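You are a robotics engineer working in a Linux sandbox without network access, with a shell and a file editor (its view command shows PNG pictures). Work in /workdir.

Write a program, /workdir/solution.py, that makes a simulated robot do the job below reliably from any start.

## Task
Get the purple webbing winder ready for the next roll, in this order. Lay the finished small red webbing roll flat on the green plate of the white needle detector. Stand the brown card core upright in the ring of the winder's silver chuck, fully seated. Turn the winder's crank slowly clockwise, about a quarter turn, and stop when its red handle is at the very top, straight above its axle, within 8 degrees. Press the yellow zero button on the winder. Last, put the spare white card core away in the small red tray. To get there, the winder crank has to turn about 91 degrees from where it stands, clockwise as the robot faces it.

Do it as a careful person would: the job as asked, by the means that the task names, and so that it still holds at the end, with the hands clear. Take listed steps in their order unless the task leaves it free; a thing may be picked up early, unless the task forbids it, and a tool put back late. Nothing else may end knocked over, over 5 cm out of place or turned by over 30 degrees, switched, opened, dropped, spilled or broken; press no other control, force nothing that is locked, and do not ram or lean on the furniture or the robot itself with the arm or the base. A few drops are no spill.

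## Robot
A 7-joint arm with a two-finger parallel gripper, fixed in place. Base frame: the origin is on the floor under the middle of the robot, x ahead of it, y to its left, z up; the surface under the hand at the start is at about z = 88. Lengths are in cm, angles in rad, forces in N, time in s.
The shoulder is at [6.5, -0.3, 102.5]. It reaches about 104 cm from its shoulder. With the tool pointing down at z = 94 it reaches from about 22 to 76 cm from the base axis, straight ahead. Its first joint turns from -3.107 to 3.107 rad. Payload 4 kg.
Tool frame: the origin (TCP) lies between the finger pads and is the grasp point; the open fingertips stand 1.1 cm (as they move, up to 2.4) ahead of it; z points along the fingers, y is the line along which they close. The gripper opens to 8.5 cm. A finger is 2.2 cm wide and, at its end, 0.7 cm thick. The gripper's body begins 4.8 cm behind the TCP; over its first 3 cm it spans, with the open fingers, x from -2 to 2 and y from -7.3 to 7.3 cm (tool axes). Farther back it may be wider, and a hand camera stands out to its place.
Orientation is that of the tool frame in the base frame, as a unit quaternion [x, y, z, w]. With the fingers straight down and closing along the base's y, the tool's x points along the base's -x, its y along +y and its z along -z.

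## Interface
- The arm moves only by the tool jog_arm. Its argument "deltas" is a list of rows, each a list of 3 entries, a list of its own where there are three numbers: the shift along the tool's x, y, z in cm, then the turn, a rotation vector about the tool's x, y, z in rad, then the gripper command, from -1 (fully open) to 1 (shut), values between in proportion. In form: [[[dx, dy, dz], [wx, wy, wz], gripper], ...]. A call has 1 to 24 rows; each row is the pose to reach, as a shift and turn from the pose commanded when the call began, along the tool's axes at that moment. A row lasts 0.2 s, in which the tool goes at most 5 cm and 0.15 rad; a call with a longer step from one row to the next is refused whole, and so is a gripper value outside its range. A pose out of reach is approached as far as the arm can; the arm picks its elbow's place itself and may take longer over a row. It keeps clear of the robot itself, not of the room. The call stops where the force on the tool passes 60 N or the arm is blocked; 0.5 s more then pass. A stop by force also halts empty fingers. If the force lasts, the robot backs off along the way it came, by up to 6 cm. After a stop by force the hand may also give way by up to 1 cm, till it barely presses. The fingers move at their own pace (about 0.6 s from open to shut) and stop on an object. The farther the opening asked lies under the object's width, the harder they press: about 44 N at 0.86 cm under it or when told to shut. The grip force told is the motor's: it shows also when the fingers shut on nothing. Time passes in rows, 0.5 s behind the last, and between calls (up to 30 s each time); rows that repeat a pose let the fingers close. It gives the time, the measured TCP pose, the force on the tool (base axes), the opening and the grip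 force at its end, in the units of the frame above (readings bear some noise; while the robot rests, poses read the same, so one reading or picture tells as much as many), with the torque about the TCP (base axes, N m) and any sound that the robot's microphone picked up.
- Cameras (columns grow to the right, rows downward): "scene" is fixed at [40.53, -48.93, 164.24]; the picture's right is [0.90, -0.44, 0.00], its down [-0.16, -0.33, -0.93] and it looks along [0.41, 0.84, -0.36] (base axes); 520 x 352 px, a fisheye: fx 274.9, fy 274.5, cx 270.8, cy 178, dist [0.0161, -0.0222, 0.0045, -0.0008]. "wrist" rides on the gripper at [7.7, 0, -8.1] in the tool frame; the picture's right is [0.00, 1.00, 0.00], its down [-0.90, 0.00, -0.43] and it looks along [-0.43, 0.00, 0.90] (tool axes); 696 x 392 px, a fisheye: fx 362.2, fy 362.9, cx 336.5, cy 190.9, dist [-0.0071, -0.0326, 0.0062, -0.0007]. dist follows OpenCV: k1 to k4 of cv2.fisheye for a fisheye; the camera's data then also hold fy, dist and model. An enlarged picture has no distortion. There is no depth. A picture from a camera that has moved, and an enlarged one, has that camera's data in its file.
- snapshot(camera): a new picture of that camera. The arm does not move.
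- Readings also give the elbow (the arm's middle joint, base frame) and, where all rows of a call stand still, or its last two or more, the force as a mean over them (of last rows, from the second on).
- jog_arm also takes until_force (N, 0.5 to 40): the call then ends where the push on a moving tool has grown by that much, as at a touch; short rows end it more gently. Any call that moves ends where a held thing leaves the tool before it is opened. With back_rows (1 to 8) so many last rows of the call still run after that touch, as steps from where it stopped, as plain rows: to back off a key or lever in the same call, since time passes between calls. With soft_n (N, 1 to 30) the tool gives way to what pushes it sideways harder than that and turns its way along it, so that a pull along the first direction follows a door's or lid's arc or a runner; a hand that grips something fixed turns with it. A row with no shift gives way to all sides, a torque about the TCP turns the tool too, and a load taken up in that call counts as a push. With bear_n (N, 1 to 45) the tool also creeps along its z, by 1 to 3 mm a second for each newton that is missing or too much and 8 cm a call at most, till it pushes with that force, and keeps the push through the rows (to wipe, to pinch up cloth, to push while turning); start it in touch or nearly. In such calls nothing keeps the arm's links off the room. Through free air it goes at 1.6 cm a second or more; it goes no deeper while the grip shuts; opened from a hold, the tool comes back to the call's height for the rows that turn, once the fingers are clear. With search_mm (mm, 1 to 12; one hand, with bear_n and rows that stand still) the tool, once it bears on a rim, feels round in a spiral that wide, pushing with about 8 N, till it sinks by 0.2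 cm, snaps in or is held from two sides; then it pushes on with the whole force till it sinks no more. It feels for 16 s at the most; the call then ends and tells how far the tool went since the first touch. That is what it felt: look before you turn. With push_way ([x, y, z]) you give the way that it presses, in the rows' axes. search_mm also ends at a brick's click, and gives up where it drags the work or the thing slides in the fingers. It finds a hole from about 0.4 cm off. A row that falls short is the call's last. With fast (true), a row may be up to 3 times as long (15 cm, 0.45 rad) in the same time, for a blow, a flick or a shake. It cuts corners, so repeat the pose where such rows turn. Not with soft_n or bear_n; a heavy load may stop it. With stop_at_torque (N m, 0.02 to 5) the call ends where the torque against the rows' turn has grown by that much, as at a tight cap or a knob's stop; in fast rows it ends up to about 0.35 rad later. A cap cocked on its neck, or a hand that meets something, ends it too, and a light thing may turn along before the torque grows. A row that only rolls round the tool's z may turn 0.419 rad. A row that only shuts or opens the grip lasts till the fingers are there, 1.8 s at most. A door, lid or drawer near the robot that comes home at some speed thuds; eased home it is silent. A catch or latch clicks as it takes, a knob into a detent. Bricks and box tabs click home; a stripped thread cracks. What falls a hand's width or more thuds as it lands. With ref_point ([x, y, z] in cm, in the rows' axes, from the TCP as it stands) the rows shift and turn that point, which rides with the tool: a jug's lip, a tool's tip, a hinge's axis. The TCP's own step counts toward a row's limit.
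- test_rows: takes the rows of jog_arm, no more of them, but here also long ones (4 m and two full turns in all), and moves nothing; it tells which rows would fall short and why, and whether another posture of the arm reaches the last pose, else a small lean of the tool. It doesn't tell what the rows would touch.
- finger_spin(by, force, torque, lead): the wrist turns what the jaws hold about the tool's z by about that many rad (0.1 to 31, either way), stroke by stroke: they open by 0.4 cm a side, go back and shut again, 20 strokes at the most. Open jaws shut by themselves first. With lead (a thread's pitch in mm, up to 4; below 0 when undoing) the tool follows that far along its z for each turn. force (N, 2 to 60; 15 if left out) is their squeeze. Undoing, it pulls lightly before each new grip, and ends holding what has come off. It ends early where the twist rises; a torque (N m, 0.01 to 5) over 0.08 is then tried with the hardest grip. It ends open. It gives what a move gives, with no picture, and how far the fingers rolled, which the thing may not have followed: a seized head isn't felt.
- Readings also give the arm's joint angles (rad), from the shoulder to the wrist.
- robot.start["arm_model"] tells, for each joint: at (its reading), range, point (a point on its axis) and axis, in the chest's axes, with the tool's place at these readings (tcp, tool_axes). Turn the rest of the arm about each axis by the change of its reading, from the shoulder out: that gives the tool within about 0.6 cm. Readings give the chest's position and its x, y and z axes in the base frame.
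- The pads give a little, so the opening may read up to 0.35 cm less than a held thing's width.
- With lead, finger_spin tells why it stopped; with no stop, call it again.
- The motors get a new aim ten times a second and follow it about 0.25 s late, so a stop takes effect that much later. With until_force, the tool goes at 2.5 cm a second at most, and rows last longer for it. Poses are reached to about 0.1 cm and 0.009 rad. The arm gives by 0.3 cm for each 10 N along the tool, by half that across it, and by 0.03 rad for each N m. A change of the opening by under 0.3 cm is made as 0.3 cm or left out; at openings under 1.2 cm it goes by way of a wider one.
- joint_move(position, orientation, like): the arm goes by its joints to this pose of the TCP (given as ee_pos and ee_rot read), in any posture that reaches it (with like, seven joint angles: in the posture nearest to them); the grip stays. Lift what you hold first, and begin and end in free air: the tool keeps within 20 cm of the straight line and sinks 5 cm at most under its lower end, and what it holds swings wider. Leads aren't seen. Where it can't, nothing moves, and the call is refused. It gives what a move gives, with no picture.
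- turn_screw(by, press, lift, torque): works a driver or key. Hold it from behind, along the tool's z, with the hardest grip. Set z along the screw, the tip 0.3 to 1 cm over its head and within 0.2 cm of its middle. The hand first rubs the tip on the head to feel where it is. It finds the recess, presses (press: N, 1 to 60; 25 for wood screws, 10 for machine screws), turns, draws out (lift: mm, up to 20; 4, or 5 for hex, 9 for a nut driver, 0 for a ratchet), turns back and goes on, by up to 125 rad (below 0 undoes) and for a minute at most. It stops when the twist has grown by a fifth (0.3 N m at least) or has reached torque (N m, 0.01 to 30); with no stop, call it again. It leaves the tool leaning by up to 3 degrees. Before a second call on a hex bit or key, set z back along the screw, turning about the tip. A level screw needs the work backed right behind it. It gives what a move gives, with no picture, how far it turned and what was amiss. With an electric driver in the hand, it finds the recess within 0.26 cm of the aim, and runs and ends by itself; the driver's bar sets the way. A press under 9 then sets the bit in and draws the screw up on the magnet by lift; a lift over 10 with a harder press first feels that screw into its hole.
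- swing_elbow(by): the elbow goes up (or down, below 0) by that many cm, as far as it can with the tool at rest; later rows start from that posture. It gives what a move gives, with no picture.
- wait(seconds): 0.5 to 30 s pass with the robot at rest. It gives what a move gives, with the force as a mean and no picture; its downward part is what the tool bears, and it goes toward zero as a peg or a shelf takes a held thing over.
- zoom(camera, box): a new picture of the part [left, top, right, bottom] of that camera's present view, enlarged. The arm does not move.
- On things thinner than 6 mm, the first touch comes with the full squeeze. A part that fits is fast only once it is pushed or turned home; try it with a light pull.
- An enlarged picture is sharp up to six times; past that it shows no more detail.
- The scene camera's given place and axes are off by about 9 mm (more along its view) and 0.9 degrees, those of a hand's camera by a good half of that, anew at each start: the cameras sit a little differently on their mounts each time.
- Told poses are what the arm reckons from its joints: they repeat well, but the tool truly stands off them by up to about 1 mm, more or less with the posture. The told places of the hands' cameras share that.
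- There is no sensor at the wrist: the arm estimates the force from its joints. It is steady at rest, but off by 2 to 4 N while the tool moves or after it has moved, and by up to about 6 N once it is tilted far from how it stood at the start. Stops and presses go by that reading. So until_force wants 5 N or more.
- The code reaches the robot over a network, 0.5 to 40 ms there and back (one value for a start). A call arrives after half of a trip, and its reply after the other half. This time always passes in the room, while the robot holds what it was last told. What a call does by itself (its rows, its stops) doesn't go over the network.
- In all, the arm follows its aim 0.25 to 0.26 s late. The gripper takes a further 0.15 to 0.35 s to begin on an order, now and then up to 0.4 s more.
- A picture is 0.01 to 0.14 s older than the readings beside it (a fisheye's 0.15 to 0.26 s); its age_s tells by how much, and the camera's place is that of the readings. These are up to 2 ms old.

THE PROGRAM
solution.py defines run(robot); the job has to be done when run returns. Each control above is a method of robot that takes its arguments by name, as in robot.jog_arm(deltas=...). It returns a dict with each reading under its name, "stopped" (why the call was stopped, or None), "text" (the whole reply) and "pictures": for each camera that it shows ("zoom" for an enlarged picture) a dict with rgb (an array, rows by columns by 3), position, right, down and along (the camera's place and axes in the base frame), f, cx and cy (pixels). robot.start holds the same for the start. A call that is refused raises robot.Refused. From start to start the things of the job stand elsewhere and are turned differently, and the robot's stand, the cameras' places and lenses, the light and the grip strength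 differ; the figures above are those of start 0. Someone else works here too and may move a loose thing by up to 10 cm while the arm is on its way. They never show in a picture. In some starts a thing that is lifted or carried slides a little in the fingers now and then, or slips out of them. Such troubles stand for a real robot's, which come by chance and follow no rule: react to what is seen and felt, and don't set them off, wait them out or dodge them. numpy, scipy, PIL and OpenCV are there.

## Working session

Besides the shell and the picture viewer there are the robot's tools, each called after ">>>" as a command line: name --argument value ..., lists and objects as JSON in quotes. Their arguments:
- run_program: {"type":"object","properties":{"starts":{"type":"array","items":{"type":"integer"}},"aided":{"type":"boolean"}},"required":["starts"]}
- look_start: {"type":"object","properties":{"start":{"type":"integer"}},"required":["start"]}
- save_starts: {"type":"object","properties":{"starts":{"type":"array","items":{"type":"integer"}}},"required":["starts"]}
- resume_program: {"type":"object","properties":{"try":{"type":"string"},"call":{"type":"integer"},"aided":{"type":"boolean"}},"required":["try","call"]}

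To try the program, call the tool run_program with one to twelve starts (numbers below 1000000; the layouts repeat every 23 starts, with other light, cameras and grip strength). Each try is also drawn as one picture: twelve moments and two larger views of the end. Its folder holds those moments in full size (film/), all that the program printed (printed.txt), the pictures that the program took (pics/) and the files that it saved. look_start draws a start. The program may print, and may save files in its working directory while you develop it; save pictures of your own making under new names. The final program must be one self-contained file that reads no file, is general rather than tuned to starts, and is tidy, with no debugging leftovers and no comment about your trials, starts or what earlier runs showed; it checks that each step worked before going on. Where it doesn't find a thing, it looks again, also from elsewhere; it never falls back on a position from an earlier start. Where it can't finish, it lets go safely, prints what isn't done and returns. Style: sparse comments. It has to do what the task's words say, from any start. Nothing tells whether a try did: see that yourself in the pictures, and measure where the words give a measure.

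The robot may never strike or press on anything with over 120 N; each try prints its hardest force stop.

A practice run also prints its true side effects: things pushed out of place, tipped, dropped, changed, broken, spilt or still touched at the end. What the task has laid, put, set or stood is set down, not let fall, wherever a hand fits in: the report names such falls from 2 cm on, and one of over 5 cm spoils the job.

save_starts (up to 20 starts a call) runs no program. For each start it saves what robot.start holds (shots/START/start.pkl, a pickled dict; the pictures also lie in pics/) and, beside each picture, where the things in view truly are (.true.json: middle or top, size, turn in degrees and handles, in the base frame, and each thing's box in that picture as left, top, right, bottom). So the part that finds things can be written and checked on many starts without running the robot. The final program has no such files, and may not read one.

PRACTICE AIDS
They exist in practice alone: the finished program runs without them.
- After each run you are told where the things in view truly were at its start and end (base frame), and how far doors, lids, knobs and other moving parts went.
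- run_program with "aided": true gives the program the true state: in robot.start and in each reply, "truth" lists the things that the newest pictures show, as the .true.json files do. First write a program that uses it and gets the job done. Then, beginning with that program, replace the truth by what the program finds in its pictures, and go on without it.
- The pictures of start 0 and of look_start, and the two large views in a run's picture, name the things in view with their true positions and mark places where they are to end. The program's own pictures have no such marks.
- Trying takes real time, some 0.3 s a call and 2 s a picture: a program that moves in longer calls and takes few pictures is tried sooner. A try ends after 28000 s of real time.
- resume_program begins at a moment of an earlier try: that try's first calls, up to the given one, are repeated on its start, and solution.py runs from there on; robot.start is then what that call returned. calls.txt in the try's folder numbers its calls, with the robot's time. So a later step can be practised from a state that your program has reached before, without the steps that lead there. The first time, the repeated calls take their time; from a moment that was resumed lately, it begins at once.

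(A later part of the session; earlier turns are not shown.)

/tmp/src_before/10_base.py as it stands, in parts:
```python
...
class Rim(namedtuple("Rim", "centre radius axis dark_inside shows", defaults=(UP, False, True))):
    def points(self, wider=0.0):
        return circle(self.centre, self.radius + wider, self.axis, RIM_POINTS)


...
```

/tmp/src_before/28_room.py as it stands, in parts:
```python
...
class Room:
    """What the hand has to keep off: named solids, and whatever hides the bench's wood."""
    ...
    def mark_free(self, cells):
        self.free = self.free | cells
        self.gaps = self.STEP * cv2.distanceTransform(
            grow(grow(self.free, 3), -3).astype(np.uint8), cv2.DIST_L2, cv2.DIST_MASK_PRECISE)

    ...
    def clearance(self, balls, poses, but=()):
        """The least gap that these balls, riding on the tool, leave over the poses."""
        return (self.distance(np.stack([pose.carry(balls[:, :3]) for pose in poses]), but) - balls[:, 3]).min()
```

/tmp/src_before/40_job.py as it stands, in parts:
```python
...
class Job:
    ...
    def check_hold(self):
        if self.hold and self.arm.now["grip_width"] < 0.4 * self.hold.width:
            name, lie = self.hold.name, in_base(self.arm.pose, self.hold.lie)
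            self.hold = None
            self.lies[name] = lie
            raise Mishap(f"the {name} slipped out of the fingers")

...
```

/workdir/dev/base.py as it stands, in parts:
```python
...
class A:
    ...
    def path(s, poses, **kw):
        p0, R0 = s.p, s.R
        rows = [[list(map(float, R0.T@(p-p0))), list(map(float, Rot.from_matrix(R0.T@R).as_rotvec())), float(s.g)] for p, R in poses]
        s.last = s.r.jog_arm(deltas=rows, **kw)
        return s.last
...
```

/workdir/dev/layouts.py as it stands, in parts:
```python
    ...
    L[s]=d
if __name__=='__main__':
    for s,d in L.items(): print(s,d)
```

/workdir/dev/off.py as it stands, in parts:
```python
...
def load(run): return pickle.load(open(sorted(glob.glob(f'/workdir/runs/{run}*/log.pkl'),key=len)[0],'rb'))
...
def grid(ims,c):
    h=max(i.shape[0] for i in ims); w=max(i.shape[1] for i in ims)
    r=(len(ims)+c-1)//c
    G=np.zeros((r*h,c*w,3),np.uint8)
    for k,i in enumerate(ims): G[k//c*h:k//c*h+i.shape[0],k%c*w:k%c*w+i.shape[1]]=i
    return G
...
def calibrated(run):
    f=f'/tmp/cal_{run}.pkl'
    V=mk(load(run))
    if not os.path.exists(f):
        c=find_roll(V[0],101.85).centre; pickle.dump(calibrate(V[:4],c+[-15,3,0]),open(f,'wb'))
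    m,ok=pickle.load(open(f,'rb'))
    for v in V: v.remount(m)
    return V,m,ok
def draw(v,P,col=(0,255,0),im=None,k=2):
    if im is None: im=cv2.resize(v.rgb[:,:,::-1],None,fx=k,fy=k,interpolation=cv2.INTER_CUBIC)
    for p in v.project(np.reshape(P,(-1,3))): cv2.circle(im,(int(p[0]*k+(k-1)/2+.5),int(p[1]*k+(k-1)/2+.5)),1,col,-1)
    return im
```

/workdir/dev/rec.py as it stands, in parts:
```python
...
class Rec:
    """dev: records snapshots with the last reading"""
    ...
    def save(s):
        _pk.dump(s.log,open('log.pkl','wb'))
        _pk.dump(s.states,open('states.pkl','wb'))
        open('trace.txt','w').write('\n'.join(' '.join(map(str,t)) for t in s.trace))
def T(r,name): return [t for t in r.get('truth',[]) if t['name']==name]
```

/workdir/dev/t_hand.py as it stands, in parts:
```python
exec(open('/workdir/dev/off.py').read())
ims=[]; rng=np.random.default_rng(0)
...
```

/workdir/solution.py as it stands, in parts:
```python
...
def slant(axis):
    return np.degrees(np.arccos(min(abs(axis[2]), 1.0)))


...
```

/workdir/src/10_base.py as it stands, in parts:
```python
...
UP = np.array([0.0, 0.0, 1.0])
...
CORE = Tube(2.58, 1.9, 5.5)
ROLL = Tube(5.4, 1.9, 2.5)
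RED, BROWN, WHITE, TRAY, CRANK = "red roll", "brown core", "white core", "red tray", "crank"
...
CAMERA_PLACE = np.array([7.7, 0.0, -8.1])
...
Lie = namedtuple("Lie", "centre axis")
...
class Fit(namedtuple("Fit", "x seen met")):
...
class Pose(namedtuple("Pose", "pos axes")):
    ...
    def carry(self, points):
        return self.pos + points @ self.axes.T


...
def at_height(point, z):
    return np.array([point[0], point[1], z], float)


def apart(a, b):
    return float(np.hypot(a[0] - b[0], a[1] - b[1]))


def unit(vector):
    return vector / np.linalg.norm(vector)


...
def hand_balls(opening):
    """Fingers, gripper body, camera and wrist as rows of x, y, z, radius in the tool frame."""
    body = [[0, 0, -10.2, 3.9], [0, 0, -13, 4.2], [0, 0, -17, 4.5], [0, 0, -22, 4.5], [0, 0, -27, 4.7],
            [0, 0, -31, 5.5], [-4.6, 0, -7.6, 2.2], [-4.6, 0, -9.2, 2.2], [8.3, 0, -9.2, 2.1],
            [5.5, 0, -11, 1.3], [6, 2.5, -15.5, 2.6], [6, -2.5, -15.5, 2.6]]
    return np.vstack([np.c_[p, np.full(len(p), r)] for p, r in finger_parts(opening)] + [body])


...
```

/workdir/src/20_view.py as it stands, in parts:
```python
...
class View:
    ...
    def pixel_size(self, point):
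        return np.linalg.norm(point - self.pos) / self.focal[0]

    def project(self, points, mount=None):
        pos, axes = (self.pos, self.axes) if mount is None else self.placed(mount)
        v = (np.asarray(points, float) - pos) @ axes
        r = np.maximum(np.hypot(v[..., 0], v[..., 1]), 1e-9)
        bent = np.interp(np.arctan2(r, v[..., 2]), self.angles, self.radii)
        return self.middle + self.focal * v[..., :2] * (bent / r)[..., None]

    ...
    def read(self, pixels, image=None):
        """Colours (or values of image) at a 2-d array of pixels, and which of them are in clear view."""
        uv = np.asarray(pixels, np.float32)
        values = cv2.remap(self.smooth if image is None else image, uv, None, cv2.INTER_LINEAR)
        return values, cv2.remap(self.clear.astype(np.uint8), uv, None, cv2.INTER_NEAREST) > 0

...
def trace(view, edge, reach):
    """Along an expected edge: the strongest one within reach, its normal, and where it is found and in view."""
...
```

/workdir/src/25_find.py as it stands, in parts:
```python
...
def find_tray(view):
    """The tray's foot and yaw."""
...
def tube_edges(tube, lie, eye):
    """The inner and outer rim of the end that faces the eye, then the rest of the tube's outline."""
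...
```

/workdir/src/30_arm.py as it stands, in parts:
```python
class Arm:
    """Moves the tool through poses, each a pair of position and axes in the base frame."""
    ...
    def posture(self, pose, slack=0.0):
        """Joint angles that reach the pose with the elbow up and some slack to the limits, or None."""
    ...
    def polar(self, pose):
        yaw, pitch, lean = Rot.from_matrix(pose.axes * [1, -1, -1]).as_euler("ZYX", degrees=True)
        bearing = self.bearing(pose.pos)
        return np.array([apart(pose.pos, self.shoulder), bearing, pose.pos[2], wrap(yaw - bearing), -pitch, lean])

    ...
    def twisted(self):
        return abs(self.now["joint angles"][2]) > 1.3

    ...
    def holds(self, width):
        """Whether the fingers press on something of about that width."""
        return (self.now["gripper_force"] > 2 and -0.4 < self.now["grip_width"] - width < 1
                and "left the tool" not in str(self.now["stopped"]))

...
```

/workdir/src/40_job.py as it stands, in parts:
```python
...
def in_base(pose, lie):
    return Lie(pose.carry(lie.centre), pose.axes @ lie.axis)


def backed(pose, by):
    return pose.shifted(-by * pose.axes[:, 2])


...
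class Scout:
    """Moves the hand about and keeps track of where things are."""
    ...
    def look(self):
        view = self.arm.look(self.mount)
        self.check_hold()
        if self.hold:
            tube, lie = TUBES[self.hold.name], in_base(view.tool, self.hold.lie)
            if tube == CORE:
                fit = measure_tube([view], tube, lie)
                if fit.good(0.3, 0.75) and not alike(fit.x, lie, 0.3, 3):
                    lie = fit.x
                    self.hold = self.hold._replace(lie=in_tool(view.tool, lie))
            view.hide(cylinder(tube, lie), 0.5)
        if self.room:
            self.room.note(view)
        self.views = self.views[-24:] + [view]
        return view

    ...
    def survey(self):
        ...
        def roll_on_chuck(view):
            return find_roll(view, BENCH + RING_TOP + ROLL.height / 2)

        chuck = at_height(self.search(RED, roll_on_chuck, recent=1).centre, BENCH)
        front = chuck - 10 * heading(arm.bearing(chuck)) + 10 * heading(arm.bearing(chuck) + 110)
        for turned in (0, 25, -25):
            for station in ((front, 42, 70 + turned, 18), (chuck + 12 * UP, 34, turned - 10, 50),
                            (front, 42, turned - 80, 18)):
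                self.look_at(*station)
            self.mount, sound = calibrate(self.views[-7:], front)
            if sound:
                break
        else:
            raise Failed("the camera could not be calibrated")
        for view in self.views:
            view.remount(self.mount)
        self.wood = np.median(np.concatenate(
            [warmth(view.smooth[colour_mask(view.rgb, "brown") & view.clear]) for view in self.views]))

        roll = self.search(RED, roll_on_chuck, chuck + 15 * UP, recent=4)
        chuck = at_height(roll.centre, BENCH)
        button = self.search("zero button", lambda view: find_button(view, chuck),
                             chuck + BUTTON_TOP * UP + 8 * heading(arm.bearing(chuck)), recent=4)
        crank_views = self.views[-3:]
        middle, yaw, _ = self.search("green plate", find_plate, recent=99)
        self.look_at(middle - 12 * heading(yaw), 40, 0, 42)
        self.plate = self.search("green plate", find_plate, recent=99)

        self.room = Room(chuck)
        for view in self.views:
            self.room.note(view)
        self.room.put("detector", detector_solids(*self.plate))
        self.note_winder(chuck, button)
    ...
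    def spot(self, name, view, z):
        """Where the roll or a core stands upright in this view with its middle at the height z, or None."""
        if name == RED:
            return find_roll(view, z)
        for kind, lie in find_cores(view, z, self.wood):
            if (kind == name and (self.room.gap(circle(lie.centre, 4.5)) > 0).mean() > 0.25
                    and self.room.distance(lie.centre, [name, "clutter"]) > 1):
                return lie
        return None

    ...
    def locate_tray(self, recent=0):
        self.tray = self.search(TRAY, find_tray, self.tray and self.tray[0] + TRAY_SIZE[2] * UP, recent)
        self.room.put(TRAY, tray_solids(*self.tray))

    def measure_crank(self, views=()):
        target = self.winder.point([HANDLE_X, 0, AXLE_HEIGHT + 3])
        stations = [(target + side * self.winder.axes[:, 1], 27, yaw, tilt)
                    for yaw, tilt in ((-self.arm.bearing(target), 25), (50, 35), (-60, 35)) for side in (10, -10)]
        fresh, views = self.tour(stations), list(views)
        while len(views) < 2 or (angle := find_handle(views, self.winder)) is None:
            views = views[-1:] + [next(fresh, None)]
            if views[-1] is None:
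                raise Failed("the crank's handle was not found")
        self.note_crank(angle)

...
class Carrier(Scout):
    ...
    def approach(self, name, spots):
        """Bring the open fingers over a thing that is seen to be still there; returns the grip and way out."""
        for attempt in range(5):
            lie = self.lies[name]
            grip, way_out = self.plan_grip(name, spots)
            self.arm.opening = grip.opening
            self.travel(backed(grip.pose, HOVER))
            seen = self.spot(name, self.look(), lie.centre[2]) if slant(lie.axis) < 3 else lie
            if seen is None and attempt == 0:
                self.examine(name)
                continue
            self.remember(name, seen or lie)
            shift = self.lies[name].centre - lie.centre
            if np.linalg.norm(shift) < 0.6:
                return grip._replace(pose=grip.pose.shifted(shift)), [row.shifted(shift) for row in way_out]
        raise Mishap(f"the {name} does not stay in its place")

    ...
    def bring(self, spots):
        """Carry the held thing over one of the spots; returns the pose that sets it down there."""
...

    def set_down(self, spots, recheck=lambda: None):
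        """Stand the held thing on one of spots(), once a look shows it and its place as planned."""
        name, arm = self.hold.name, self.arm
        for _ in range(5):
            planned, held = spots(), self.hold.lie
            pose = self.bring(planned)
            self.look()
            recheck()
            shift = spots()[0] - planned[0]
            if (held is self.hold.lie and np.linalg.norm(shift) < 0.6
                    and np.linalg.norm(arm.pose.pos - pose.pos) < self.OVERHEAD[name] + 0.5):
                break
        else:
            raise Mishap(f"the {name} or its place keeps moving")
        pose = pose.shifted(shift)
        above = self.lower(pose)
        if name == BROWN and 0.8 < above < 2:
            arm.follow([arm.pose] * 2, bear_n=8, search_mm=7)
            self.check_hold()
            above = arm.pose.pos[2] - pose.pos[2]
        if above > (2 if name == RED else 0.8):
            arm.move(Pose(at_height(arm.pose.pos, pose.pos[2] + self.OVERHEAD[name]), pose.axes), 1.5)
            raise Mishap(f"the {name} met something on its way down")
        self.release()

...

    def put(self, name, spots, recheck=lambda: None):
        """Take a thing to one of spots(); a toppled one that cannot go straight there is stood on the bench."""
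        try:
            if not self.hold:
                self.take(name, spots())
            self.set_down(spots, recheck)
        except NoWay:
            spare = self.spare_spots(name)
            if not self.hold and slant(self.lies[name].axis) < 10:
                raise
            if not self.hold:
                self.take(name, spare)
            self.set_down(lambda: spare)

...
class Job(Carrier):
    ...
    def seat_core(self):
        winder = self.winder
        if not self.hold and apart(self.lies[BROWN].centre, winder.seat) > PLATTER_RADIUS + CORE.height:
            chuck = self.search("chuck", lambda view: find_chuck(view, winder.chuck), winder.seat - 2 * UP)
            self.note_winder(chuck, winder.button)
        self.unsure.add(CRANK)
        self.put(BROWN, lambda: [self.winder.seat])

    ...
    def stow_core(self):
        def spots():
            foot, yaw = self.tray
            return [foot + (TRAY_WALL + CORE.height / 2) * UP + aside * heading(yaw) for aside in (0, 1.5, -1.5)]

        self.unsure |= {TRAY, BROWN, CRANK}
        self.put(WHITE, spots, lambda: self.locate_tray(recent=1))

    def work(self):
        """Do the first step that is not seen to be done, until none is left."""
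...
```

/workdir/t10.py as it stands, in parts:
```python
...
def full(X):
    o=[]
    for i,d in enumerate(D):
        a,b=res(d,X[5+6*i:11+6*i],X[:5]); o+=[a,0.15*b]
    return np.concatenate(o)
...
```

```bash
cd /workdir && python - <<'E'
p='src/40_job.py'; s=open(p).read()
s=s.replace('''    def set_down(self, spots, recheck=lambda: None):''','''    def set_down(self, spots, in_tray=False):''')
s=s.replace('''        for _ in range(5):
            planned, held = spots(), self.hold.lie
            pose = self.bring(planned)
            self.look()
            recheck()
''','''        for attempt in range(5):
            planned, held = spots(), self.hold.lie
            pose = self.bring(planned)
            view = self.look()
            if in_tray and (attempt == 0 or find_tray(view)):
                self.locate_tray(recent=1)
''')
s=s.replace("def put(self, name, spots, recheck=lambda: None):","def put(self, name, spots, in_tray=False):")
s=s.replace("self.set_down(spots, recheck)","self.set_down(spots, in_tray)")
s=s.replace("self.put(WHITE, spots, lambda: self.locate_tray(recent=1))","self.put(WHITE, spots, in_tray=True)")
open(p,'w').write(s)
E
cat > dev/mock.py <<'E'
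exec(open('/workdir/dev/off.py').read())
sys.path.insert(0,'/workdir/dev'); from layouts import L
import time,traceback,io,contextlib
class Bot:
    class Refused(Exception): pass
    def __init__(s,n):
        s.start=pickle.load(open(f'/workdir/shots/{n}/start.pkl','rb')); s.now=dict(s.start); s.rows=0; s.calls=0; s.bad=0; s.width=None; s.held=None
    def reply(s,p,R,w,text=''):
        s.now={'ee_pos':list(p),'ee_rot':list(Rot.from_matrix(R).as_quat()),'grip_width':w,'stopped':None,'text':text,'gripper_force':10 if s.width else 0,'joint angles':[0]*7,'elbow':[0,0,200]}; s.calls+=1; return s.now
    def joint_move(s,position,orientation,like): return s.reply(position,Rot.from_quat(orientation).as_matrix(),s.now['grip_width'])
    def jog_arm(s,deltas,until_force=None,**k):
        p0=np.array(s.now['ee_pos']); R0=Rot.from_quat(s.now['ee_rot']).as_matrix(); p,R=p0,R0; j=s.job
        assert 1<=len(deltas)<=24
        for d,w,g in deltas:
            p2=p0+R0@d; R2=R0@Rot.from_rotvec(w).as_matrix()
            assert np.linalg.norm(p2-p)<=5 and Rot.from_matrix(R.T@R2).magnitude()<=.15,(np.linalg.norm(p2-p),Rot.from_matrix(R.T@R2).magnitude())
            p,R=p2,R2; s.rows+=1
            if s.calls>2 and not j.arm.posture(Pose(p,R)): s.bad+=1
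            if until_force and j.hold and in_base(Pose(p,R),j.hold.lie).centre[2]<s.floor(j,in_base(Pose(p,R),j.hold.lie).centre)+.1:
                r=s.reply(p,R,s.now['grip_width']); r['stopped']='force'; return r
        w=(1-g)*4.25
        if w<.01 or abs(w-1.6)<.01 or abs(w-4.92)<.01:
            if s.width is None:
                s.width=5 if w>4 else 2.6 if w>1 else 3.6 if np.linalg.norm(p-s.T[RED].centre)<5 else .8 if min(np.linalg.norm(p-s.T[k].centre) for k in (BROWN,WHITE))<4 else 0
                if 1<w<4: s.crank=90
            w=s.width
        else:
            if s.width and j.hold: s.T[j.hold.name]=in_base(Pose(p,R),j.hold.lie)
            s.width=None
        return s.reply(p,R,w,'heard: click' if until_force and w==0 else '')
    def floor(s,j,c): return 95.55 if j.hold.name==RED else 102.15 if apart(c,j.winder.seat)<2 else 91.1 if apart(c,j.tray[0])<3 else 90.75
class FV:
    smooth=rgb=np.full((4,4,3),(170,120,70),np.uint8); clear=np.ones((4,4),bool)
    def __init__(s,tool): s.tool=tool; s.pos=tool.carry(CAMERA_PLACE)
    def hide(s,*a): pass
    def remount(s,*a): pass
def setup(n,lay):
    g=globals(); bot=Bot(n); c=at_height(lay['chuck'],88)
    bot.T={k:Lie(p,UP) for k,p in {RED:c+13.85*UP,BROWN:at_height(lay['cores'][0],90.75),WHITE:at_height(lay['cores'][1],90.75)}.items()}; bot.crank=-1.1
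    g['calibrate']=lambda *a:(np.zeros(6),True)
    g['find_roll']=lambda *a:bot.T[RED]
    g['find_button']=lambda *a:c+[15,0,16.9]
    g['find_plate']=lambda *a:(c+[16,-45,6.3],0.,np.array([26.5,38.5]))
    g['find_tray']=lambda *a:(at_height(lay['tray'][0],88),lay['tray'][1])
    g['find_chuck']=lambda *a:c
    g['find_handle']=lambda *a:bot.crank
    g['find_cores']=lambda *a:[(k,bot.T[k]) for k in(BROWN,WHITE)]
    g['measure_tube']=lambda v,t,guess:Fit(guess,1,1) if len(v)==1 else Fit(bot.T[bot.asked],1,1)
    def suspects(job,name,view): bot.asked=name; yield bot.T[name]
    Scout.suspects=suspects
    Arm.look=lambda s,m:FV(s.pose)
    def note(room,view):
        if room.free.any(): return
        q=room.grid-c; x,y=q[...,0],q[...,1]
        room.mark_free((x>-32)&(y>-72)&~((x>-2)&(x<34)&(y>20)&(y<45))&~((abs(x+19)<8.5)&(abs(y-40)<6.5)))
    Room.note=note
    job=Job(bot); bot.job=job; bot.notes=[]
    pg=job.plan_grip
    def plan(name,spots):
        g,rows=pg(name,spots); p=job.arm.polar(g.pose)
        bot.notes.append(f'{name[0]}{"G" if g.squeeze else ""} y{p[3]:.0f} t{p[4]:.0f} l{p[5]:.0f} gap{job.room.clearance(hand_balls(g.opening),[g.pose,backed(g.pose,2)],[name]):.1f} as{apart(rows[-1].pos,g.pose.pos):.1f}'); return g,rows
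    job.plan_grip=plan
    return bot,job
def go(bot,job):
    out=io.StringIO(); t=time.time()
    try:
        with contextlib.redirect_stdout(out): job.work()
        r='ok'
    except Exception as e: r='FAIL '+repr(e)+str([f.name for f in traceback.extract_tb(e.__traceback__)][2:])
    return f"{r} rows {bot.rows} calls {bot.calls} bad {bot.bad} {time.time()-t:.0f}s {' | '.join(bot.notes[:6])} {set(out.getvalue().splitlines()) or ''}"
def nominal(n):
    return f'{n} '+go(*setup(n,L[n]))
if __name__=='__main__':
    from multiprocessing import Pool
    with Pool(2) as p:
        for o in p.imap(nominal,[*map(int,sys.argv[1:])] or range(23)): print(o)
E
OMP_NUM_THREADS=1 python dev/mock.py
```

```text
0 ok rows 662 calls 65 bad 0 7s r y-2 t-0 l0 gap0.9 as2.0 | b y31 t24 l-0 gap1.2 as4.5 | w y4 t-0 l0 gap2.9 as0.0 
1 ok rows 666 calls 65 bad 0 6s r y5 t-0 l0 gap0.9 as2.0 | b y7 t-0 l0 gap1.6 as0.0 | w y3 t-0 l0 gap2.9 as0.0 
2 ok rows 644 calls 65 bad 0 4s r y-6 t-0 l0 gap0.9 as2.0 | b y-36 t-0 l0 gap2.9 as1.0 | w y-2 t-0 l0 gap1.6 as0.0 
3 ok rows 649 calls 65 bad 0 8s r y-5 t-0 l0 gap0.9 as2.0 | b y-5 t-0 l0 gap2.9 as0.0 | w y20 t-0 l0 gap1.7 as0.0 
4 ok rows 652 calls 67 bad 0 5s r y-5 t-0 l0 gap0.9 as2.0 | b y-1 t-0 l0 gap2.9 as0.0 | w y49 t-0 l0 gap2.4 as0.0 
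5 ok rows 656 calls 65 bad 0 6s r y2 t-0 l0 gap0.9 as2.0 | b y4 t-0 l0 gap2.9 as0.0 | w y1 t-0 l0 gap2.9 as0.0 
6 ok rows 666 calls 65 bad 0 6s r y0 t-0 l0 gap0.9 as2.0 | b y5 t-0 l0 gap2.9 as0.0 | w y-2 t12 l0 gap2.5 as0.0 
7 ok rows 661 calls 66 bad 0 6s r y-5 t-0 l0 gap0.9 as2.0 | b y3 t-0 l0 gap1.8 as0.0 | w y7 t-0 l0 gap2.9 as0.0 
8 ok rows 645 calls 66 bad 0 6s r y-5 t-0 l0 gap0.9 as2.0 | b y-7 t-0 l0 gap1.6 as0.0 | w y38 t12 l0 gap2.1 as1.0 
9 ok rows 672 calls 67 bad 0 5s r y42 t-0 l0 gap0.9 as2.0 | b y2 t24 l0 gap1.6 as2.0 | w y16 t-0 l0 gap2.9 as1.0 
10 ok rows 645 calls 66 bad 0 8s r y-5 t-0 l0 gap0.9 as2.0 | b y6 t12 l0 gap1.4 as2.0 | w y-2 t-0 l0 gap2.9 as0.0 
11 ok rows 630 calls 66 bad 0 5s r y-5 t-0 l0 gap0.9 as2.0 | b y-3 t-0 l0 gap2.5 as0.0 | w y4 t-0 l0 gap2.9 as0.0 
12 ok rows 648 calls 65 bad 0 6s r y0 t-0 l0 gap0.9 as2.0 | b y-0 t-0 l0 gap2.9 as0.0 | w y0 t-0 l0 gap2.8 as2.0 
13 ok rows 648 calls 67 bad 0 7s r y-5 t-0 l0 gap0.9 as2.0 | b y-1 t-0 l0 gap1.7 as0.0 | w y5 t-0 l0 gap2.9 as0.0 
14 ok rows 651 calls 65 bad 0 8s r y-2 t-0 l0 gap0.9 as2.0 | b y5 t-0 l0 gap1.6 as0.0 | w y-5 t-0 l0 gap2.9 as0.0 
15 ok rows 627 calls 64 bad 0 6s r y5 t-0 l0 gap0.9 as2.0 | b y-6 t-0 l0 gap1.3 as2.0 | w y27 t12 l0 gap1.6 as0.0 
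16 ok rows 649 calls 65 bad 0 5s r y0 t-0 l0 gap0.9 as2.0 | b y3 t-0 l0 gap1.9 as0.0 | w y28 t-0 l0 gap2.8 as2.0 
17 ok rows 658 calls 66 bad 0 7s r y-5 t-0 l0 gap0.9 as2.0 | b y1 t-0 l0 gap1.5 as0.0 | w y-3 t-0 l0 gap2.5 as0.0 
18 ok rows 627 calls 64 bad 0 4s r y0 t-0 l0 gap0.9 as2.0 | b y24 t12 l0 gap1.6 as2.0 | w y-1 t-0 l0 gap2.9 as0.0 
19 ok rows 663 calls 66 bad 0 5s r y42 t-0 l0 gap0.9 as2.0 | b y-2 t-0 l0 gap1.6 as0.0 | w y5 t-0 l0 gap2.9 as0.0 
20 ok rows 649 calls 65 bad 0 7s r y-2 t-0 l0 gap0.9 as2.0 | b y-18 t12 l0 gap1.3 as2.0 | w y1 t-0 l0 gap2.9 as0.0 
21 ok rows 642 calls 65 bad 0 6s r y-5 t-0 l0 gap0.9 as2.0 | b y-7 t-0 l0 gap1.6 as0.0 | w y-3 t24 l0 gap1.4 as2.0 
22 ok rows 646 calls 65 bad 0 7s r y-0 t-0 l0 gap0.9 as2.0 | b y2 t-0 l0 gap2.9 as0.0 | w y-22 t-0 l0 gap2.6 as0.0 
```

```bash
cd /workdir && cat > dev/main3.py <<'E'
_run=run
_mt=measure_tube
def measure_tube(views,tube,guess):
    f=_mt(views,tube,guess)
    if len(views)>1: _pairs.append((round(f.met/max(f.seen,.01),2),round(f.seen,2)))
    return f
_pairs=[]
_ex=Scout.examine
def examine(s,name):
    n=len(s.arm.robot.log); _pairs.clear(); _ex(s,name)
    l=s.lies[name]; print(' ex',name[0],l.centre,'s%.0f'%slant(l.axis),'v',len(s.arm.robot.log)-n,'best',*(max(_pairs) if _pairs else ''))
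Scout.examine=examine
_mc=Scout.measure_crank
def measure_crank(s,views=()):
    n=len(s.arm.robot.log); _mc(s,views); print(' crank %.1f v%d'%(s.crank,len(s.arm.robot.log)-n))
Scout.measure_crank=measure_crank
def run(robot):
    np.set_printoptions(precision=1,suppress=True,legacy='1.25')
    robot=Rec(robot)
    try: _run(robot)
    finally: robot.save()
E
cat src/*.py dev/rec.py dev/main3.py > solution.py; python -c "import ast;ast.parse(open('solution.py').read())"
```

```text
(no output)
```

>>> run_program --starts '[24,23,27,29]' --aided true

```text
start 24: the program ran to its end; ended at 297 s after 166 calls; force stops 0; side effects: none; picture: runs/014_start24/film.png
truly, at the start (base frame, cm): small webbing roll middle [60.8, 22.0, 101.8], turned 179.0 degrees; needle detector plate top [76.8, -23.0, 94.3], turned -90.0 degrees; card core middle [33.2, 39.5, 90.7], turned -131.0 degrees; winder chuck top [60.8, 22.0, 99.4], turned -1.0 degrees; winder crank middle [49.1, 26.0, 97.4], turned to 88.9 degrees (shut 0.0, open 360.0); webbing winder zero button middle [75.8, 22.0, 104.5], slid to -0.0 (shut 0.0, open 0.4); card core middle [54.4, 40.8, 90.7], turned -68.0 degrees; red tray middle [43.8, -22.5, 90.7], turned -113.0 degrees
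truly, at the end (base frame, cm): small webbing roll middle [70.7, -22.8, 95.5], turned -180.0 degrees; needle detector plate top [76.8, -23.0, 94.3], turned -90.0 degrees; card core middle [60.7, 22.1, 102.1], turned -87.0 degrees; winder chuck top [60.8, 22.0, 99.4], turned 89.0 degrees; winder crank middle [49.1, 22.1, 101.5], turned to 178.8 degrees (shut 0.0, open 360.0); webbing winder zero button middle [75.8, 22.0, 104.5], slid to -0.0 (shut 0.0, open 0.4); card core middle [43.8, -22.4, 91.1], turned -157.0 degrees; red tray middle [43.8, -22.5, 90.7], turned -113.0 degrees; winder chuck middle [60.8, 22.0, 99.5], turned to 178.8 degrees (shut 0.0, open 360.0)
truly, parts that move: winder crank turns from 0 (shut) to 360 (open) degrees: 88.9 at the start, 87.9 to 178.9 on the way, 178.8 at the end; webbing winder zero button slides from 0 (shut) to 4 (open) mm: -0 at the start, -0 to 4 on the way, -0 at the end; winder chuck turns from 0 (shut) to 360 (open) degrees: 88.9 at the start, 87.9 to 178.9 on the way, 178.8 at the end; counting scale sample button slides from 0 (shut) to 4 (open) mm: -0 at the start, -0 to -0 on the way, -0 at the end; sample size dial turns from 0 (shut) to 140 (open) degrees: 0 at the start, 0 to 0 on the way, 0 at the end; detector gain dial turns from 0 (shut) to 140 (open) degrees: 0 at the start, 0 to 0 on the way, 0 at the end; needle detector power switch turns from 0 (shut) to 90 (open) degrees: 0 at the start, 0 to 0 on the way, 0 at the end; supply platter turns from 0 (shut) to 360 (open) degrees: -0 at the start, -70.8 to -0 on the way, -70.8 at the end
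 crank -1.8 v0
 ex r [ 70.8 -22.8  95.6] s0 v 3 best 0.83 0.89
 ex b [ 61.   22.1 102.2] s0 v 3 best 0.84 1.0
 crank -2.6 v2
 crank 88.3 v2
Trying again: the fingers missed the white core.
 ex w [55.  46.5 90.8] s0 v 2 best 0.95 1.0
 ex b [ 60.8  22.2 102.1] s0 v 3 best 0.83 1.0
 crank 88.4 v2
 ex w [ 43.9 -22.3  91.2] s0 v 3 best 0.87 1.0
 ex b [ 60.8  22.2 102.1] s0 v 3 best 0.85 1.0
 crank 88.4 v2

start 23: the program ran to its end; ended at 230 s after 127 calls; force stops 0; side effects: none; picture: runs/014_start23/film.png
truly, at the start (base frame, cm): small webbing roll middle [55.8, 27.0, 101.8], turned 179.0 degrees; needle detector plate top [71.8, -18.0, 94.3], turned -90.0 degrees; card core middle [39.4, 30.4, 90.7], turned 159.0 degrees; winder chuck top [55.8, 27.0, 99.4], turned -1.0 degrees; winder crank middle [44.1, 31.0, 97.4], turned to 88.9 degrees (shut 0.0, open 360.0); webbing winder zero button middle [70.8, 27.0, 104.5], slid to -0.0 (shut 0.0, open 0.4); card core middle [38.0, 44.0, 90.7], turned -85.0 degrees; red tray middle [37.9, -23.1, 90.7], turned -12.0 degrees; winder chuck middle [55.8, 27.0, 99.5], turned to 88.9 degrees (shut 0.0, open 360.0)
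truly, at the end (base frame, cm): small webbing roll middle [69.9, -18.0, 95.5], turned 150.0 degrees; needle detector plate top [71.8, -18.0, 94.3], turned -90.0 degrees; card core middle [56.0, 26.8, 102.1], turned -149.0 degrees; winder chuck top [55.8, 27.0, 99.4], turned 91.0 degrees; winder crank middle [44.1, 26.9, 101.5], turned to 181.1 degrees (shut 0.0, open 360.0); webbing winder zero button middle [70.8, 27.0, 104.5], slid to -0.0 (shut 0.0, open 0.4); card core middle [38.1, -23.1, 91.1], turned 137.0 degrees; red tray middle [37.9, -23.1, 90.7], turned -12.0 degrees; winder chuck middle [55.8, 27.0, 99.5], turned to 181.1 degrees (shut 0.0, open 360.0)
truly, parts that move: winder crank turns from 0 (shut) to 360 (open) degrees: 88.9 at the start, 88.6 to 181.1 on the way, 181.1 at the end; webbing winder zero button slides from 0 (shut) to 4 (open) mm: -0 at the start, -0 to 3.4 on the way, -0 at the end; winder chuck turns from 0 (shut) to 360 (open) degrees: 88.9 at the start, 88.6 to 181.1 on the way, 181.1 at the end; counting scale sample button slides from 0 (shut) to 4 (open) mm: -0 at the start, -0 to -0 on the way, -0 at the end; detector gain dial turns from 0 (shut) to 140 (open) degrees: 0 at the start, 0 to 0 on the way, 0 at the end; needle detector power switch turns from 0 (shut) to 90 (open) degrees: 0 at the start, 0 to 0 on the way, 0 at the end; sample size dial turns from 0 (shut) to 140 (open) degrees: 0 at the start, 0 to 0 on the way, 0 at the end; supply platter turns from 0 (shut) to 360 (open) degrees: -0 at the start, -72.2 to -0 on the way, -72.2 at the end
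 crank 0.5 v0
 ex r [ 70.  -18.2  95.8] s0 v 2 best 0.8 0.96
 ex b [ 55.8  26.7 102.2] s0 v 2 best 0.92 1.0
 crank -0.9 v2
 crank 90.2 v2
 ex w [ 38.3 -23.3  91.2] s0 v 3 best 0.92 1.0
 ex b [ 56.2  26.8 102.3] s0 v 2 best 0.87 1.0
 crank 89.9 v2

start 27: the program ran to its end; ended at 241 s after 141 calls; force stops 0; side effects: none; picture: runs/014_start27/film.png
truly, at the start (base frame, cm): small webbing roll middle [50.8, 27.0, 101.8], turned 179.0 degrees; needle detector plate top [66.8, -18.0, 94.3], turned -90.0 degrees; card core middle [34.9, 46.8, 90.7], turned 138.0 degrees; winder chuck top [50.8, 27.0, 99.4], turned -1.0 degrees; winder crank middle [39.1, 31.0, 97.4], turned to 88.9 degrees (shut 0.0, open 360.0); webbing winder zero button middle [65.8, 27.0, 104.5], slid to -0.0 (shut 0.0, open 0.4); card core middle [58.0, 42.8, 90.7], turned 51.0 degrees; red tray middle [32.6, -1.3, 90.7], turned -124.0 degrees; winder chuck middle [50.8, 27.0, 99.5], turned to 88.9 degrees (shut 0.0, open 360.0)
truly, at the end (base frame, cm): small webbing roll middle [64.6, -18.1, 95.5], turned 136.0 degrees; needle detector plate top [66.8, -18.0, 94.3], turned -90.0 degrees; card core middle [51.0, 26.9, 102.1], turned 168.0 degrees; winder chuck top [50.8, 27.0, 99.4], turned 88.0 degrees; winder crank middle [39.1, 27.1, 101.5], turned to 178.2 degrees (shut 0.0, open 360.0); webbing winder zero button middle [65.8, 27.0, 104.5], slid to -0.0 (shut 0.0, open 0.4); card core middle [32.4, -1.4, 91.1], turned -23.0 degrees; red tray middle [32.6, -1.3, 90.7], turned -124.0 degrees; winder chuck middle [50.8, 27.0, 99.5], turned to 178.2 degrees (shut 0.0, open 360.0)
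truly, parts that move: winder crank turns from 0 (shut) to 360 (open) degrees: 88.9 at the start, 87.8 to 178.2 on the way, 178.2 at the end; webbing winder zero button slides from 0 (shut) to 4 (open) mm: -0 at the start, -0 to 4 on the way, -0 at the end; winder chuck turns from 0 (shut) to 360 (open) degrees: 88.9 at the start, 87.8 to 178.2 on the way, 178.2 at the end; counting scale sample button slides from 0 (shut) to 4 (open) mm: -0 at the start, -0 to -0 on the way, -0 at the end; detector gain dial turns from 0 (shut) to 140 (open) degrees: 0 at the start, 0 to 0 on the way, 0 at the end; needle detector power switch turns from 0 (shut) to 90 (open) degrees: 0 at the start, 0 to 0 on the way, 0 at the end; sample size dial turns from 0 (shut) to 140 (open) degrees: 0 at the start, 0 to 0 on the way, 0 at the end; supply platter turns from 0 (shut) to 360 (open) degrees: -0 at the start, -70 to -0 on the way, -70 at the end
 crank -1.2 v0
 ex r [ 64.7 -18.1  95.6] s0 v 3 best 0.83 0.89
 ex b [ 50.7  26.9 102.1] s0 v 3 best 0.85 1.0
 crank -2.2 v2
 crank 89.1 v2
 ex w [32.2 -1.3 91.3] s7 v 3 best 0.98 0.7
 ex b [ 50.9  26.9 102.1] s0 v 3 best 0.89 1.0
 crank 89.3 v2

start 29: the program ran to its end; ended at 299 s after 161 calls; force stops 0; side effects: none; picture: runs/014_start29/film.png
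truly, at the start (base frame, cm): small webbing roll middle [60.8, 27.0, 101.8], turned 179.0 degrees; needle detector plate top [76.8, -18.0, 94.3], turned -90.0 degrees; card core middle [43.0, 48.3, 90.7], turned -27.0 degrees; winder chuck top [60.8, 27.0, 99.4], turned -1.0 degrees; winder crank middle [49.1, 31.0, 97.4], turned to 88.9 degrees (shut 0.0, open 360.0); webbing winder zero button middle [75.8, 27.0, 104.5], slid to -0.0 (shut 0.0, open 0.4); card core middle [54.7, 49.4, 90.7], turned 30.0 degrees; red tray middle [36.7, -18.6, 90.7], turned -161.0 degrees
truly, at the end (base frame, cm): small webbing roll middle [72.5, -18.0, 95.5], turned 179.0 degrees; needle detector plate top [76.8, -18.0, 94.3], turned -90.0 degrees; card core middle [60.8, 26.8, 102.1], turned 34.0 degrees; winder chuck top [60.8, 27.0, 99.4], turned 88.0 degrees; winder crank middle [49.1, 27.1, 101.5], turned to 177.9 degrees (shut 0.0, open 360.0); webbing winder zero button middle [75.8, 27.0, 104.5], slid to -0.0 (shut 0.0, open 0.4); card core middle [36.6, -18.5, 91.1], turned -71.0 degrees; red tray middle [36.7, -18.6, 90.7], turned -161.0 degrees; winder chuck middle [60.8, 27.0, 99.5], turned to 177.9 degrees (shut 0.0, open 360.0)
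truly, parts that move: winder crank turns from 0 (shut) to 360 (open) degrees: 88.9 at the start, 87.5 to 178 on the way, 177.9 at the end; webbing winder zero button slides from 0 (shut) to 4 (open) mm: -0 at the start, -0 to 4 on the way, -0 at the end; winder chuck turns from 0 (shut) to 360 (open) degrees: 88.9 at the start, 87.5 to 178 on the way, 177.9 at the end; counting scale sample button slides from 0 (shut) to 4 (open) mm: -0 at the start, -0 to -0 on the way, -0 at the end; sample size dial turns from 0 (shut) to 140 (open) degrees: 0 at the start, 0 to 0 on the way, 0 at the end; detector gain dial turns from 0 (shut) to 140 (open) degrees: 0 at the start, 0 to 0 on the way, 0 at the end; needle detector power switch turns from 0 (shut) to 90 (open) degrees: 0 at the start, 0 to 0 on the way, 0 at the end; supply platter turns from 0 (shut) to 360 (open) degrees: -0 at the start, -70.4 to -0 on the way, -70.4 at the end
 crank -1.1 v0
 ex r [ 72.4 -18.1  95.6] s0 v 3 best 0.87 0.88
 ex b [ 60.5  27.  102.3] s0 v 2 best 0.83 1.0
 crank -2.2 v2
 crank 88.9 v2
Trying again: the white core slipped out of the fingers.
 ex w [50.  41.5 90.7] s0 v 2 best 0.99 1.0
 ex b [ 60.7  26.8 102.1] s0 v 2 best 0.91 0.95
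 crank 88.8 v2
 ex w [ 36.5 -18.5  91.2] s0 v 3 best 0.93 1.0
 ex b [ 60.7  26.8 102.1] s0 v 2 best 0.93 1.0
 crank 88.9 v2
```

```bash
cd /workdir && python - <<'E'
import re,pickle,numpy as np
for run in ('014_start24','014_start27'):
    for i,l in enumerate(open(f'runs/{run}/trace.txt').read().split('\n')):
        if l.startswith(('swing_elbow','joint_move')):
            prev=open(f'runs/{run}/trace.txt').read().split('\n')[i-1]
            f=lambda l:re.findall(r'\[[^\[\]]*\]',l.split('}')[1])
            print(i,l.split('}')[0][:40],f(prev)[0],f(prev)[2],'->',f(l)[0],f(l)[2],f(l)[3][:150], float(l.split('}')[1].split()[0])-float(prev.split('}')[1].split()[0]))
    print()
E
```

```text
1 joint_move 0 {'position': [40.0, 10.0, 1 [36.21, -10.19, 127.87] [0.384, 0.098, 0.862, 1.023, -0.086, 2.049, -2.704] -> [40.02, 10.04, 134.01] [0.473, -0.11, 0.002, 1.11, 0.218, 1.693, -0.401] [] 7.3999999999999995
33 swing_elbow 0 {'by': 2.833141730084037 [35.23, 38.4, 99.98] [0.419, 0.599, -0.869, 1.4, 0.457, 1.356, -0.253] -> [35.23, 38.46, 99.93] [0.675, 0.485, -0.389, 1.414, 0.188, 1.281, -0.031] [] 1.7999999999999972
71 swing_elbow 0 {'by': 2.188258356451982 [52.87, 42.32, 99.95] [0.539, 0.93, -0.689, 0.668, 0.539, 1.656, -0.161] -> [52.82, 42.32, 99.94] [0.627, 0.878, -0.353, 0.684, 0.271, 1.609, -0.058] [] 1.5

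1 joint_move 0 {'position': [40.0, 10.0, 1 [24.79, 28.29, 127.77] [0.965, 0.143, -0.019, 0.944, 0.002, 2.049, 2.161] -> [39.98, 10.03, 133.99] [0.471, -0.113, 0.003, 1.114, 0.215, 1.689, -0.391] [] 8.100000000000001
```

View /workdir/runs/014_start24/film.png

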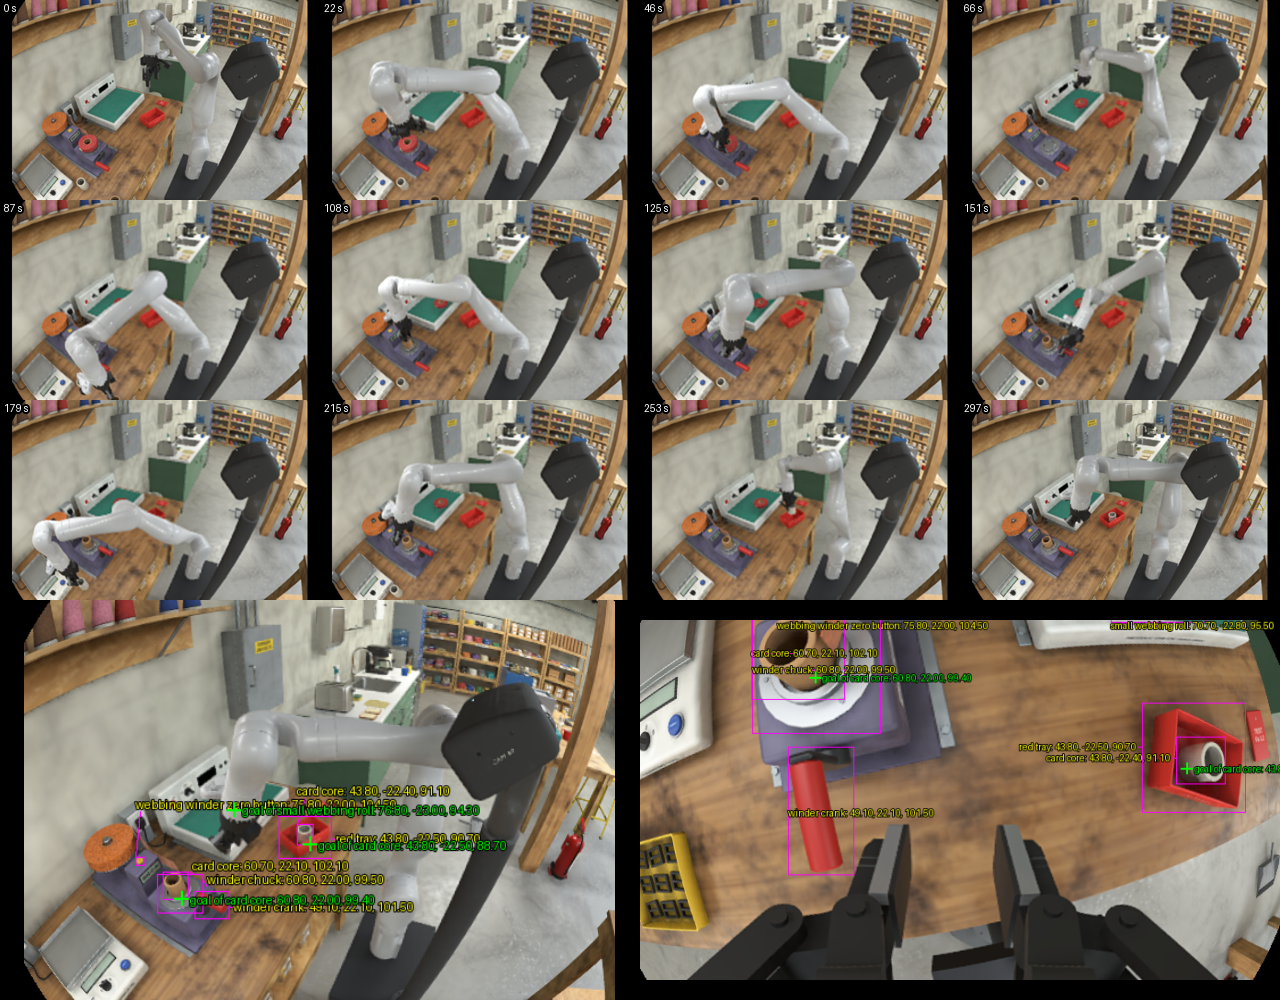

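```bash
cd /workdir && cat > dev/t_pair.py <<'E'
exec(open('/workdir/dev/off.py').read())
ims=[]
for run in sys.argv[1:]:
    V,m,ok=calibrated(run)
    for i,v in enumerate(V[:-1]):
        if i<5: continue
        for t in v.truth:
            if t['name'] not in('card core','small webbing roll'): continue
            c=np.array(t['centre'])+0.04*UP; tube=CORE if t['name']=='card core' else ROLL
            if np.linalg.norm(v.project(c)-v.middle)>30 or not 24<np.linalg.norm(c-v.pos)<31: continue
            f=measure_tube([v],tube,Lie(c,UP))
            o=[f'{run[9:]} {i} {t["name"][-4:]} z{c[2]:.0f} one {f.met/f.seen:.2f}/{f.seen:.2f} e{f.x.centre-c}']
            for w in V[i+1:i+3]:
                if np.linalg.norm(c-w.pos)>31: continue
                g=measure_tube([v,w],tube,f.x); par=np.degrees(np.arccos(unit(c-v.pos)@unit(c-w.pos)))
                o.append(f'par{par:.0f} {g.met/max(g.seen,.01):.2f}/{g.seen:.2f} e{g.x.centre-c} s{slant(g.x.axis):.0f}')
                if w is V[i+1] and g.met/max(g.seen,.01)<0.82 and len(ims)<12:
                  for u in (v,w):
                    im=cv2.resize(u.rgb[:,:,::-1],None,fx=2,fy=2,interpolation=cv2.INTER_CUBIC)
                    for e in tube_edges(tube,g.x,u.pos):
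                        px,n,found,seen=trace(u,e,0.3); d=abs(((u.project(e.points)-px)*n).sum(1))*min(1,u.pixel_size(e.points[0])/.08)
                        for k,col in ((found&(d<1),(0,255,0)),(seen&~(found&(d<1)),(255,0,255))):
                            if k.any(): draw(u,e.points[k],col,im,2)
                    x,y=(u.project(c)*2).astype(int); ims.append(np.pad(im,((200,200),(200,200),(0,0)))[y+30:y+370,x+30:x+370])
            print(*o,sep=' | ')
if ims: cv2.imwrite('/workdir/v/a.png',grid(ims,4))
E
OMP_NUM_THREADS=1 python dev/t_pair.py 014_start24 014_start23 014_start27 014_start29
```

```text
24 7 roll z96 one 0.66/1.00 e[-0.42 -0.04  0.12] | par22 0.69/0.94 e[ 0.08 -0.03 -0.01] s1 | par22 0.79/0.93 e[ 0.02 -0.04  0.16] s1
24 13 core z102 one 0.67/1.00 e[ 0.04 -0.86  2.  ] | par22 0.41/1.00 e[ 0.46 -1.26  3.11] s31 | par21 0.61/0.99 e[ 0.01 -0.75  0.7 ] s17
24 24 core z102 one 0.81/1.00 e[ 0.05 -0.41  0.96] | par22 0.78/1.00 e[ 0.11  0.07 -0.  ] s0 | par21 0.73/1.00 e[-0.   -0.05  0.2 ] s2
24 31 core z91 one 0.72/0.97 e[-1.33 -0.02 -0.32] | par22 0.51/0.96 e[-1.43 -0.17 -0.05] s28 | par21 0.47/0.92 e[-1.49 -0.15 -0.17] s27
24 34 core z91 one 0.51/1.00 e[-1.27  0.35 -0.65]
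24 35 core z102 one 0.81/1.00 e[ 0.16 -0.57  1.31] | par22 0.84/1.00 e[0.08 0.07 0.07] s1 | par22 0.75/1.00 e[0.07 0.07 0.09] s1
23 7 roll z96 one 0.74/1.00 e[ 0.07 -0.12  0.56] | par21 0.79/0.96 e[ 0.09 -0.18  0.27] s1
23 13 core z102 one 0.91/1.00 e[0.25 0.23 0.7 ] | par21 0.91/1.00 e[ 0.11 -0.06  0.09] s2 | par33 0.82/0.96 e[ 0.15 -0.07  0.12] s1
23 21 core z91 one 0.63/1.00 e[-1.08  0.32 -0.5 ] | par22 0.54/0.98 e[-1.   0.4 -0.2] s23 | par20 0.54/0.98 e[-1.15  0.31 -0.03] s24
23 24 core z91 one 0.57/1.00 e[-0.61  0.57 -1.83]
23 25 core z102 one 0.97/1.00 e[0.08 0.08 0.54] | par21 0.86/1.00 e[ 0.21 -0.01  0.15] s3 | par33 0.72/0.96 e[0.19 0.02 0.08] s1
27 7 roll z96 one 0.67/1.00 e[-0.1  -0.08  0.4 ] | par21 0.65/0.94 e[0.09 0.02 0.12] s1 | par20 0.52/0.92 e[-0.29  0.07  0.01] s15
27 14 core z102 one 0.97/1.00 e[0.35 0.31 0.82] | par21 0.78/1.00 e[0.14 0.02 0.19] s5 | par20 0.84/1.00 e[ 0.01  0.13 -0.03] s1
27 29 core z102 one 0.86/1.00 e[-0.06  0.16  0.51] | par21 0.88/1.00 e[-0.12  0.02  0.12] s1 | par20 0.88/1.00 e[-0.02  0.15 -0.11] s3
29 7 roll z96 one 0.56/1.00 e[-0.45  0.04  0.02] | par21 0.77/0.94 e[-0.17 -0.06 -0.01] s3 | par20 0.59/0.92 e[-0.47  0.01 -0.11] s15
29 13 core z102 one 0.94/1.00 e[ 0.   -0.38  0.56] | par21 0.83/1.00 e[-0.05  0.03  0.11] s2 | par32 0.88/0.95 e[-0.01 -0.07  0.02] s3
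29 23 core z102 one 0.92/0.90 e[-0.28  0.27  0.55] | par20 0.91/0.96 e[-0.14  0.01 -0.01] s2
29 29 core z91 one 0.52/1.00 e[-0.43  0.47 -3.12] | par21 0.39/0.87 e[-0.89  1.01 -0.77] s25 | par20 0.40/0.89 e[-1.26  0.83 -1.52] s27
29 32 core z91 one 0.53/1.00 e[-0.97  0.47 -2.27]
29 33 core z102 one 0.92/1.00 e[-0.1   0.25  0.43] | par20 0.92/1.00 e[-0.12  0.   -0.01] s2
```

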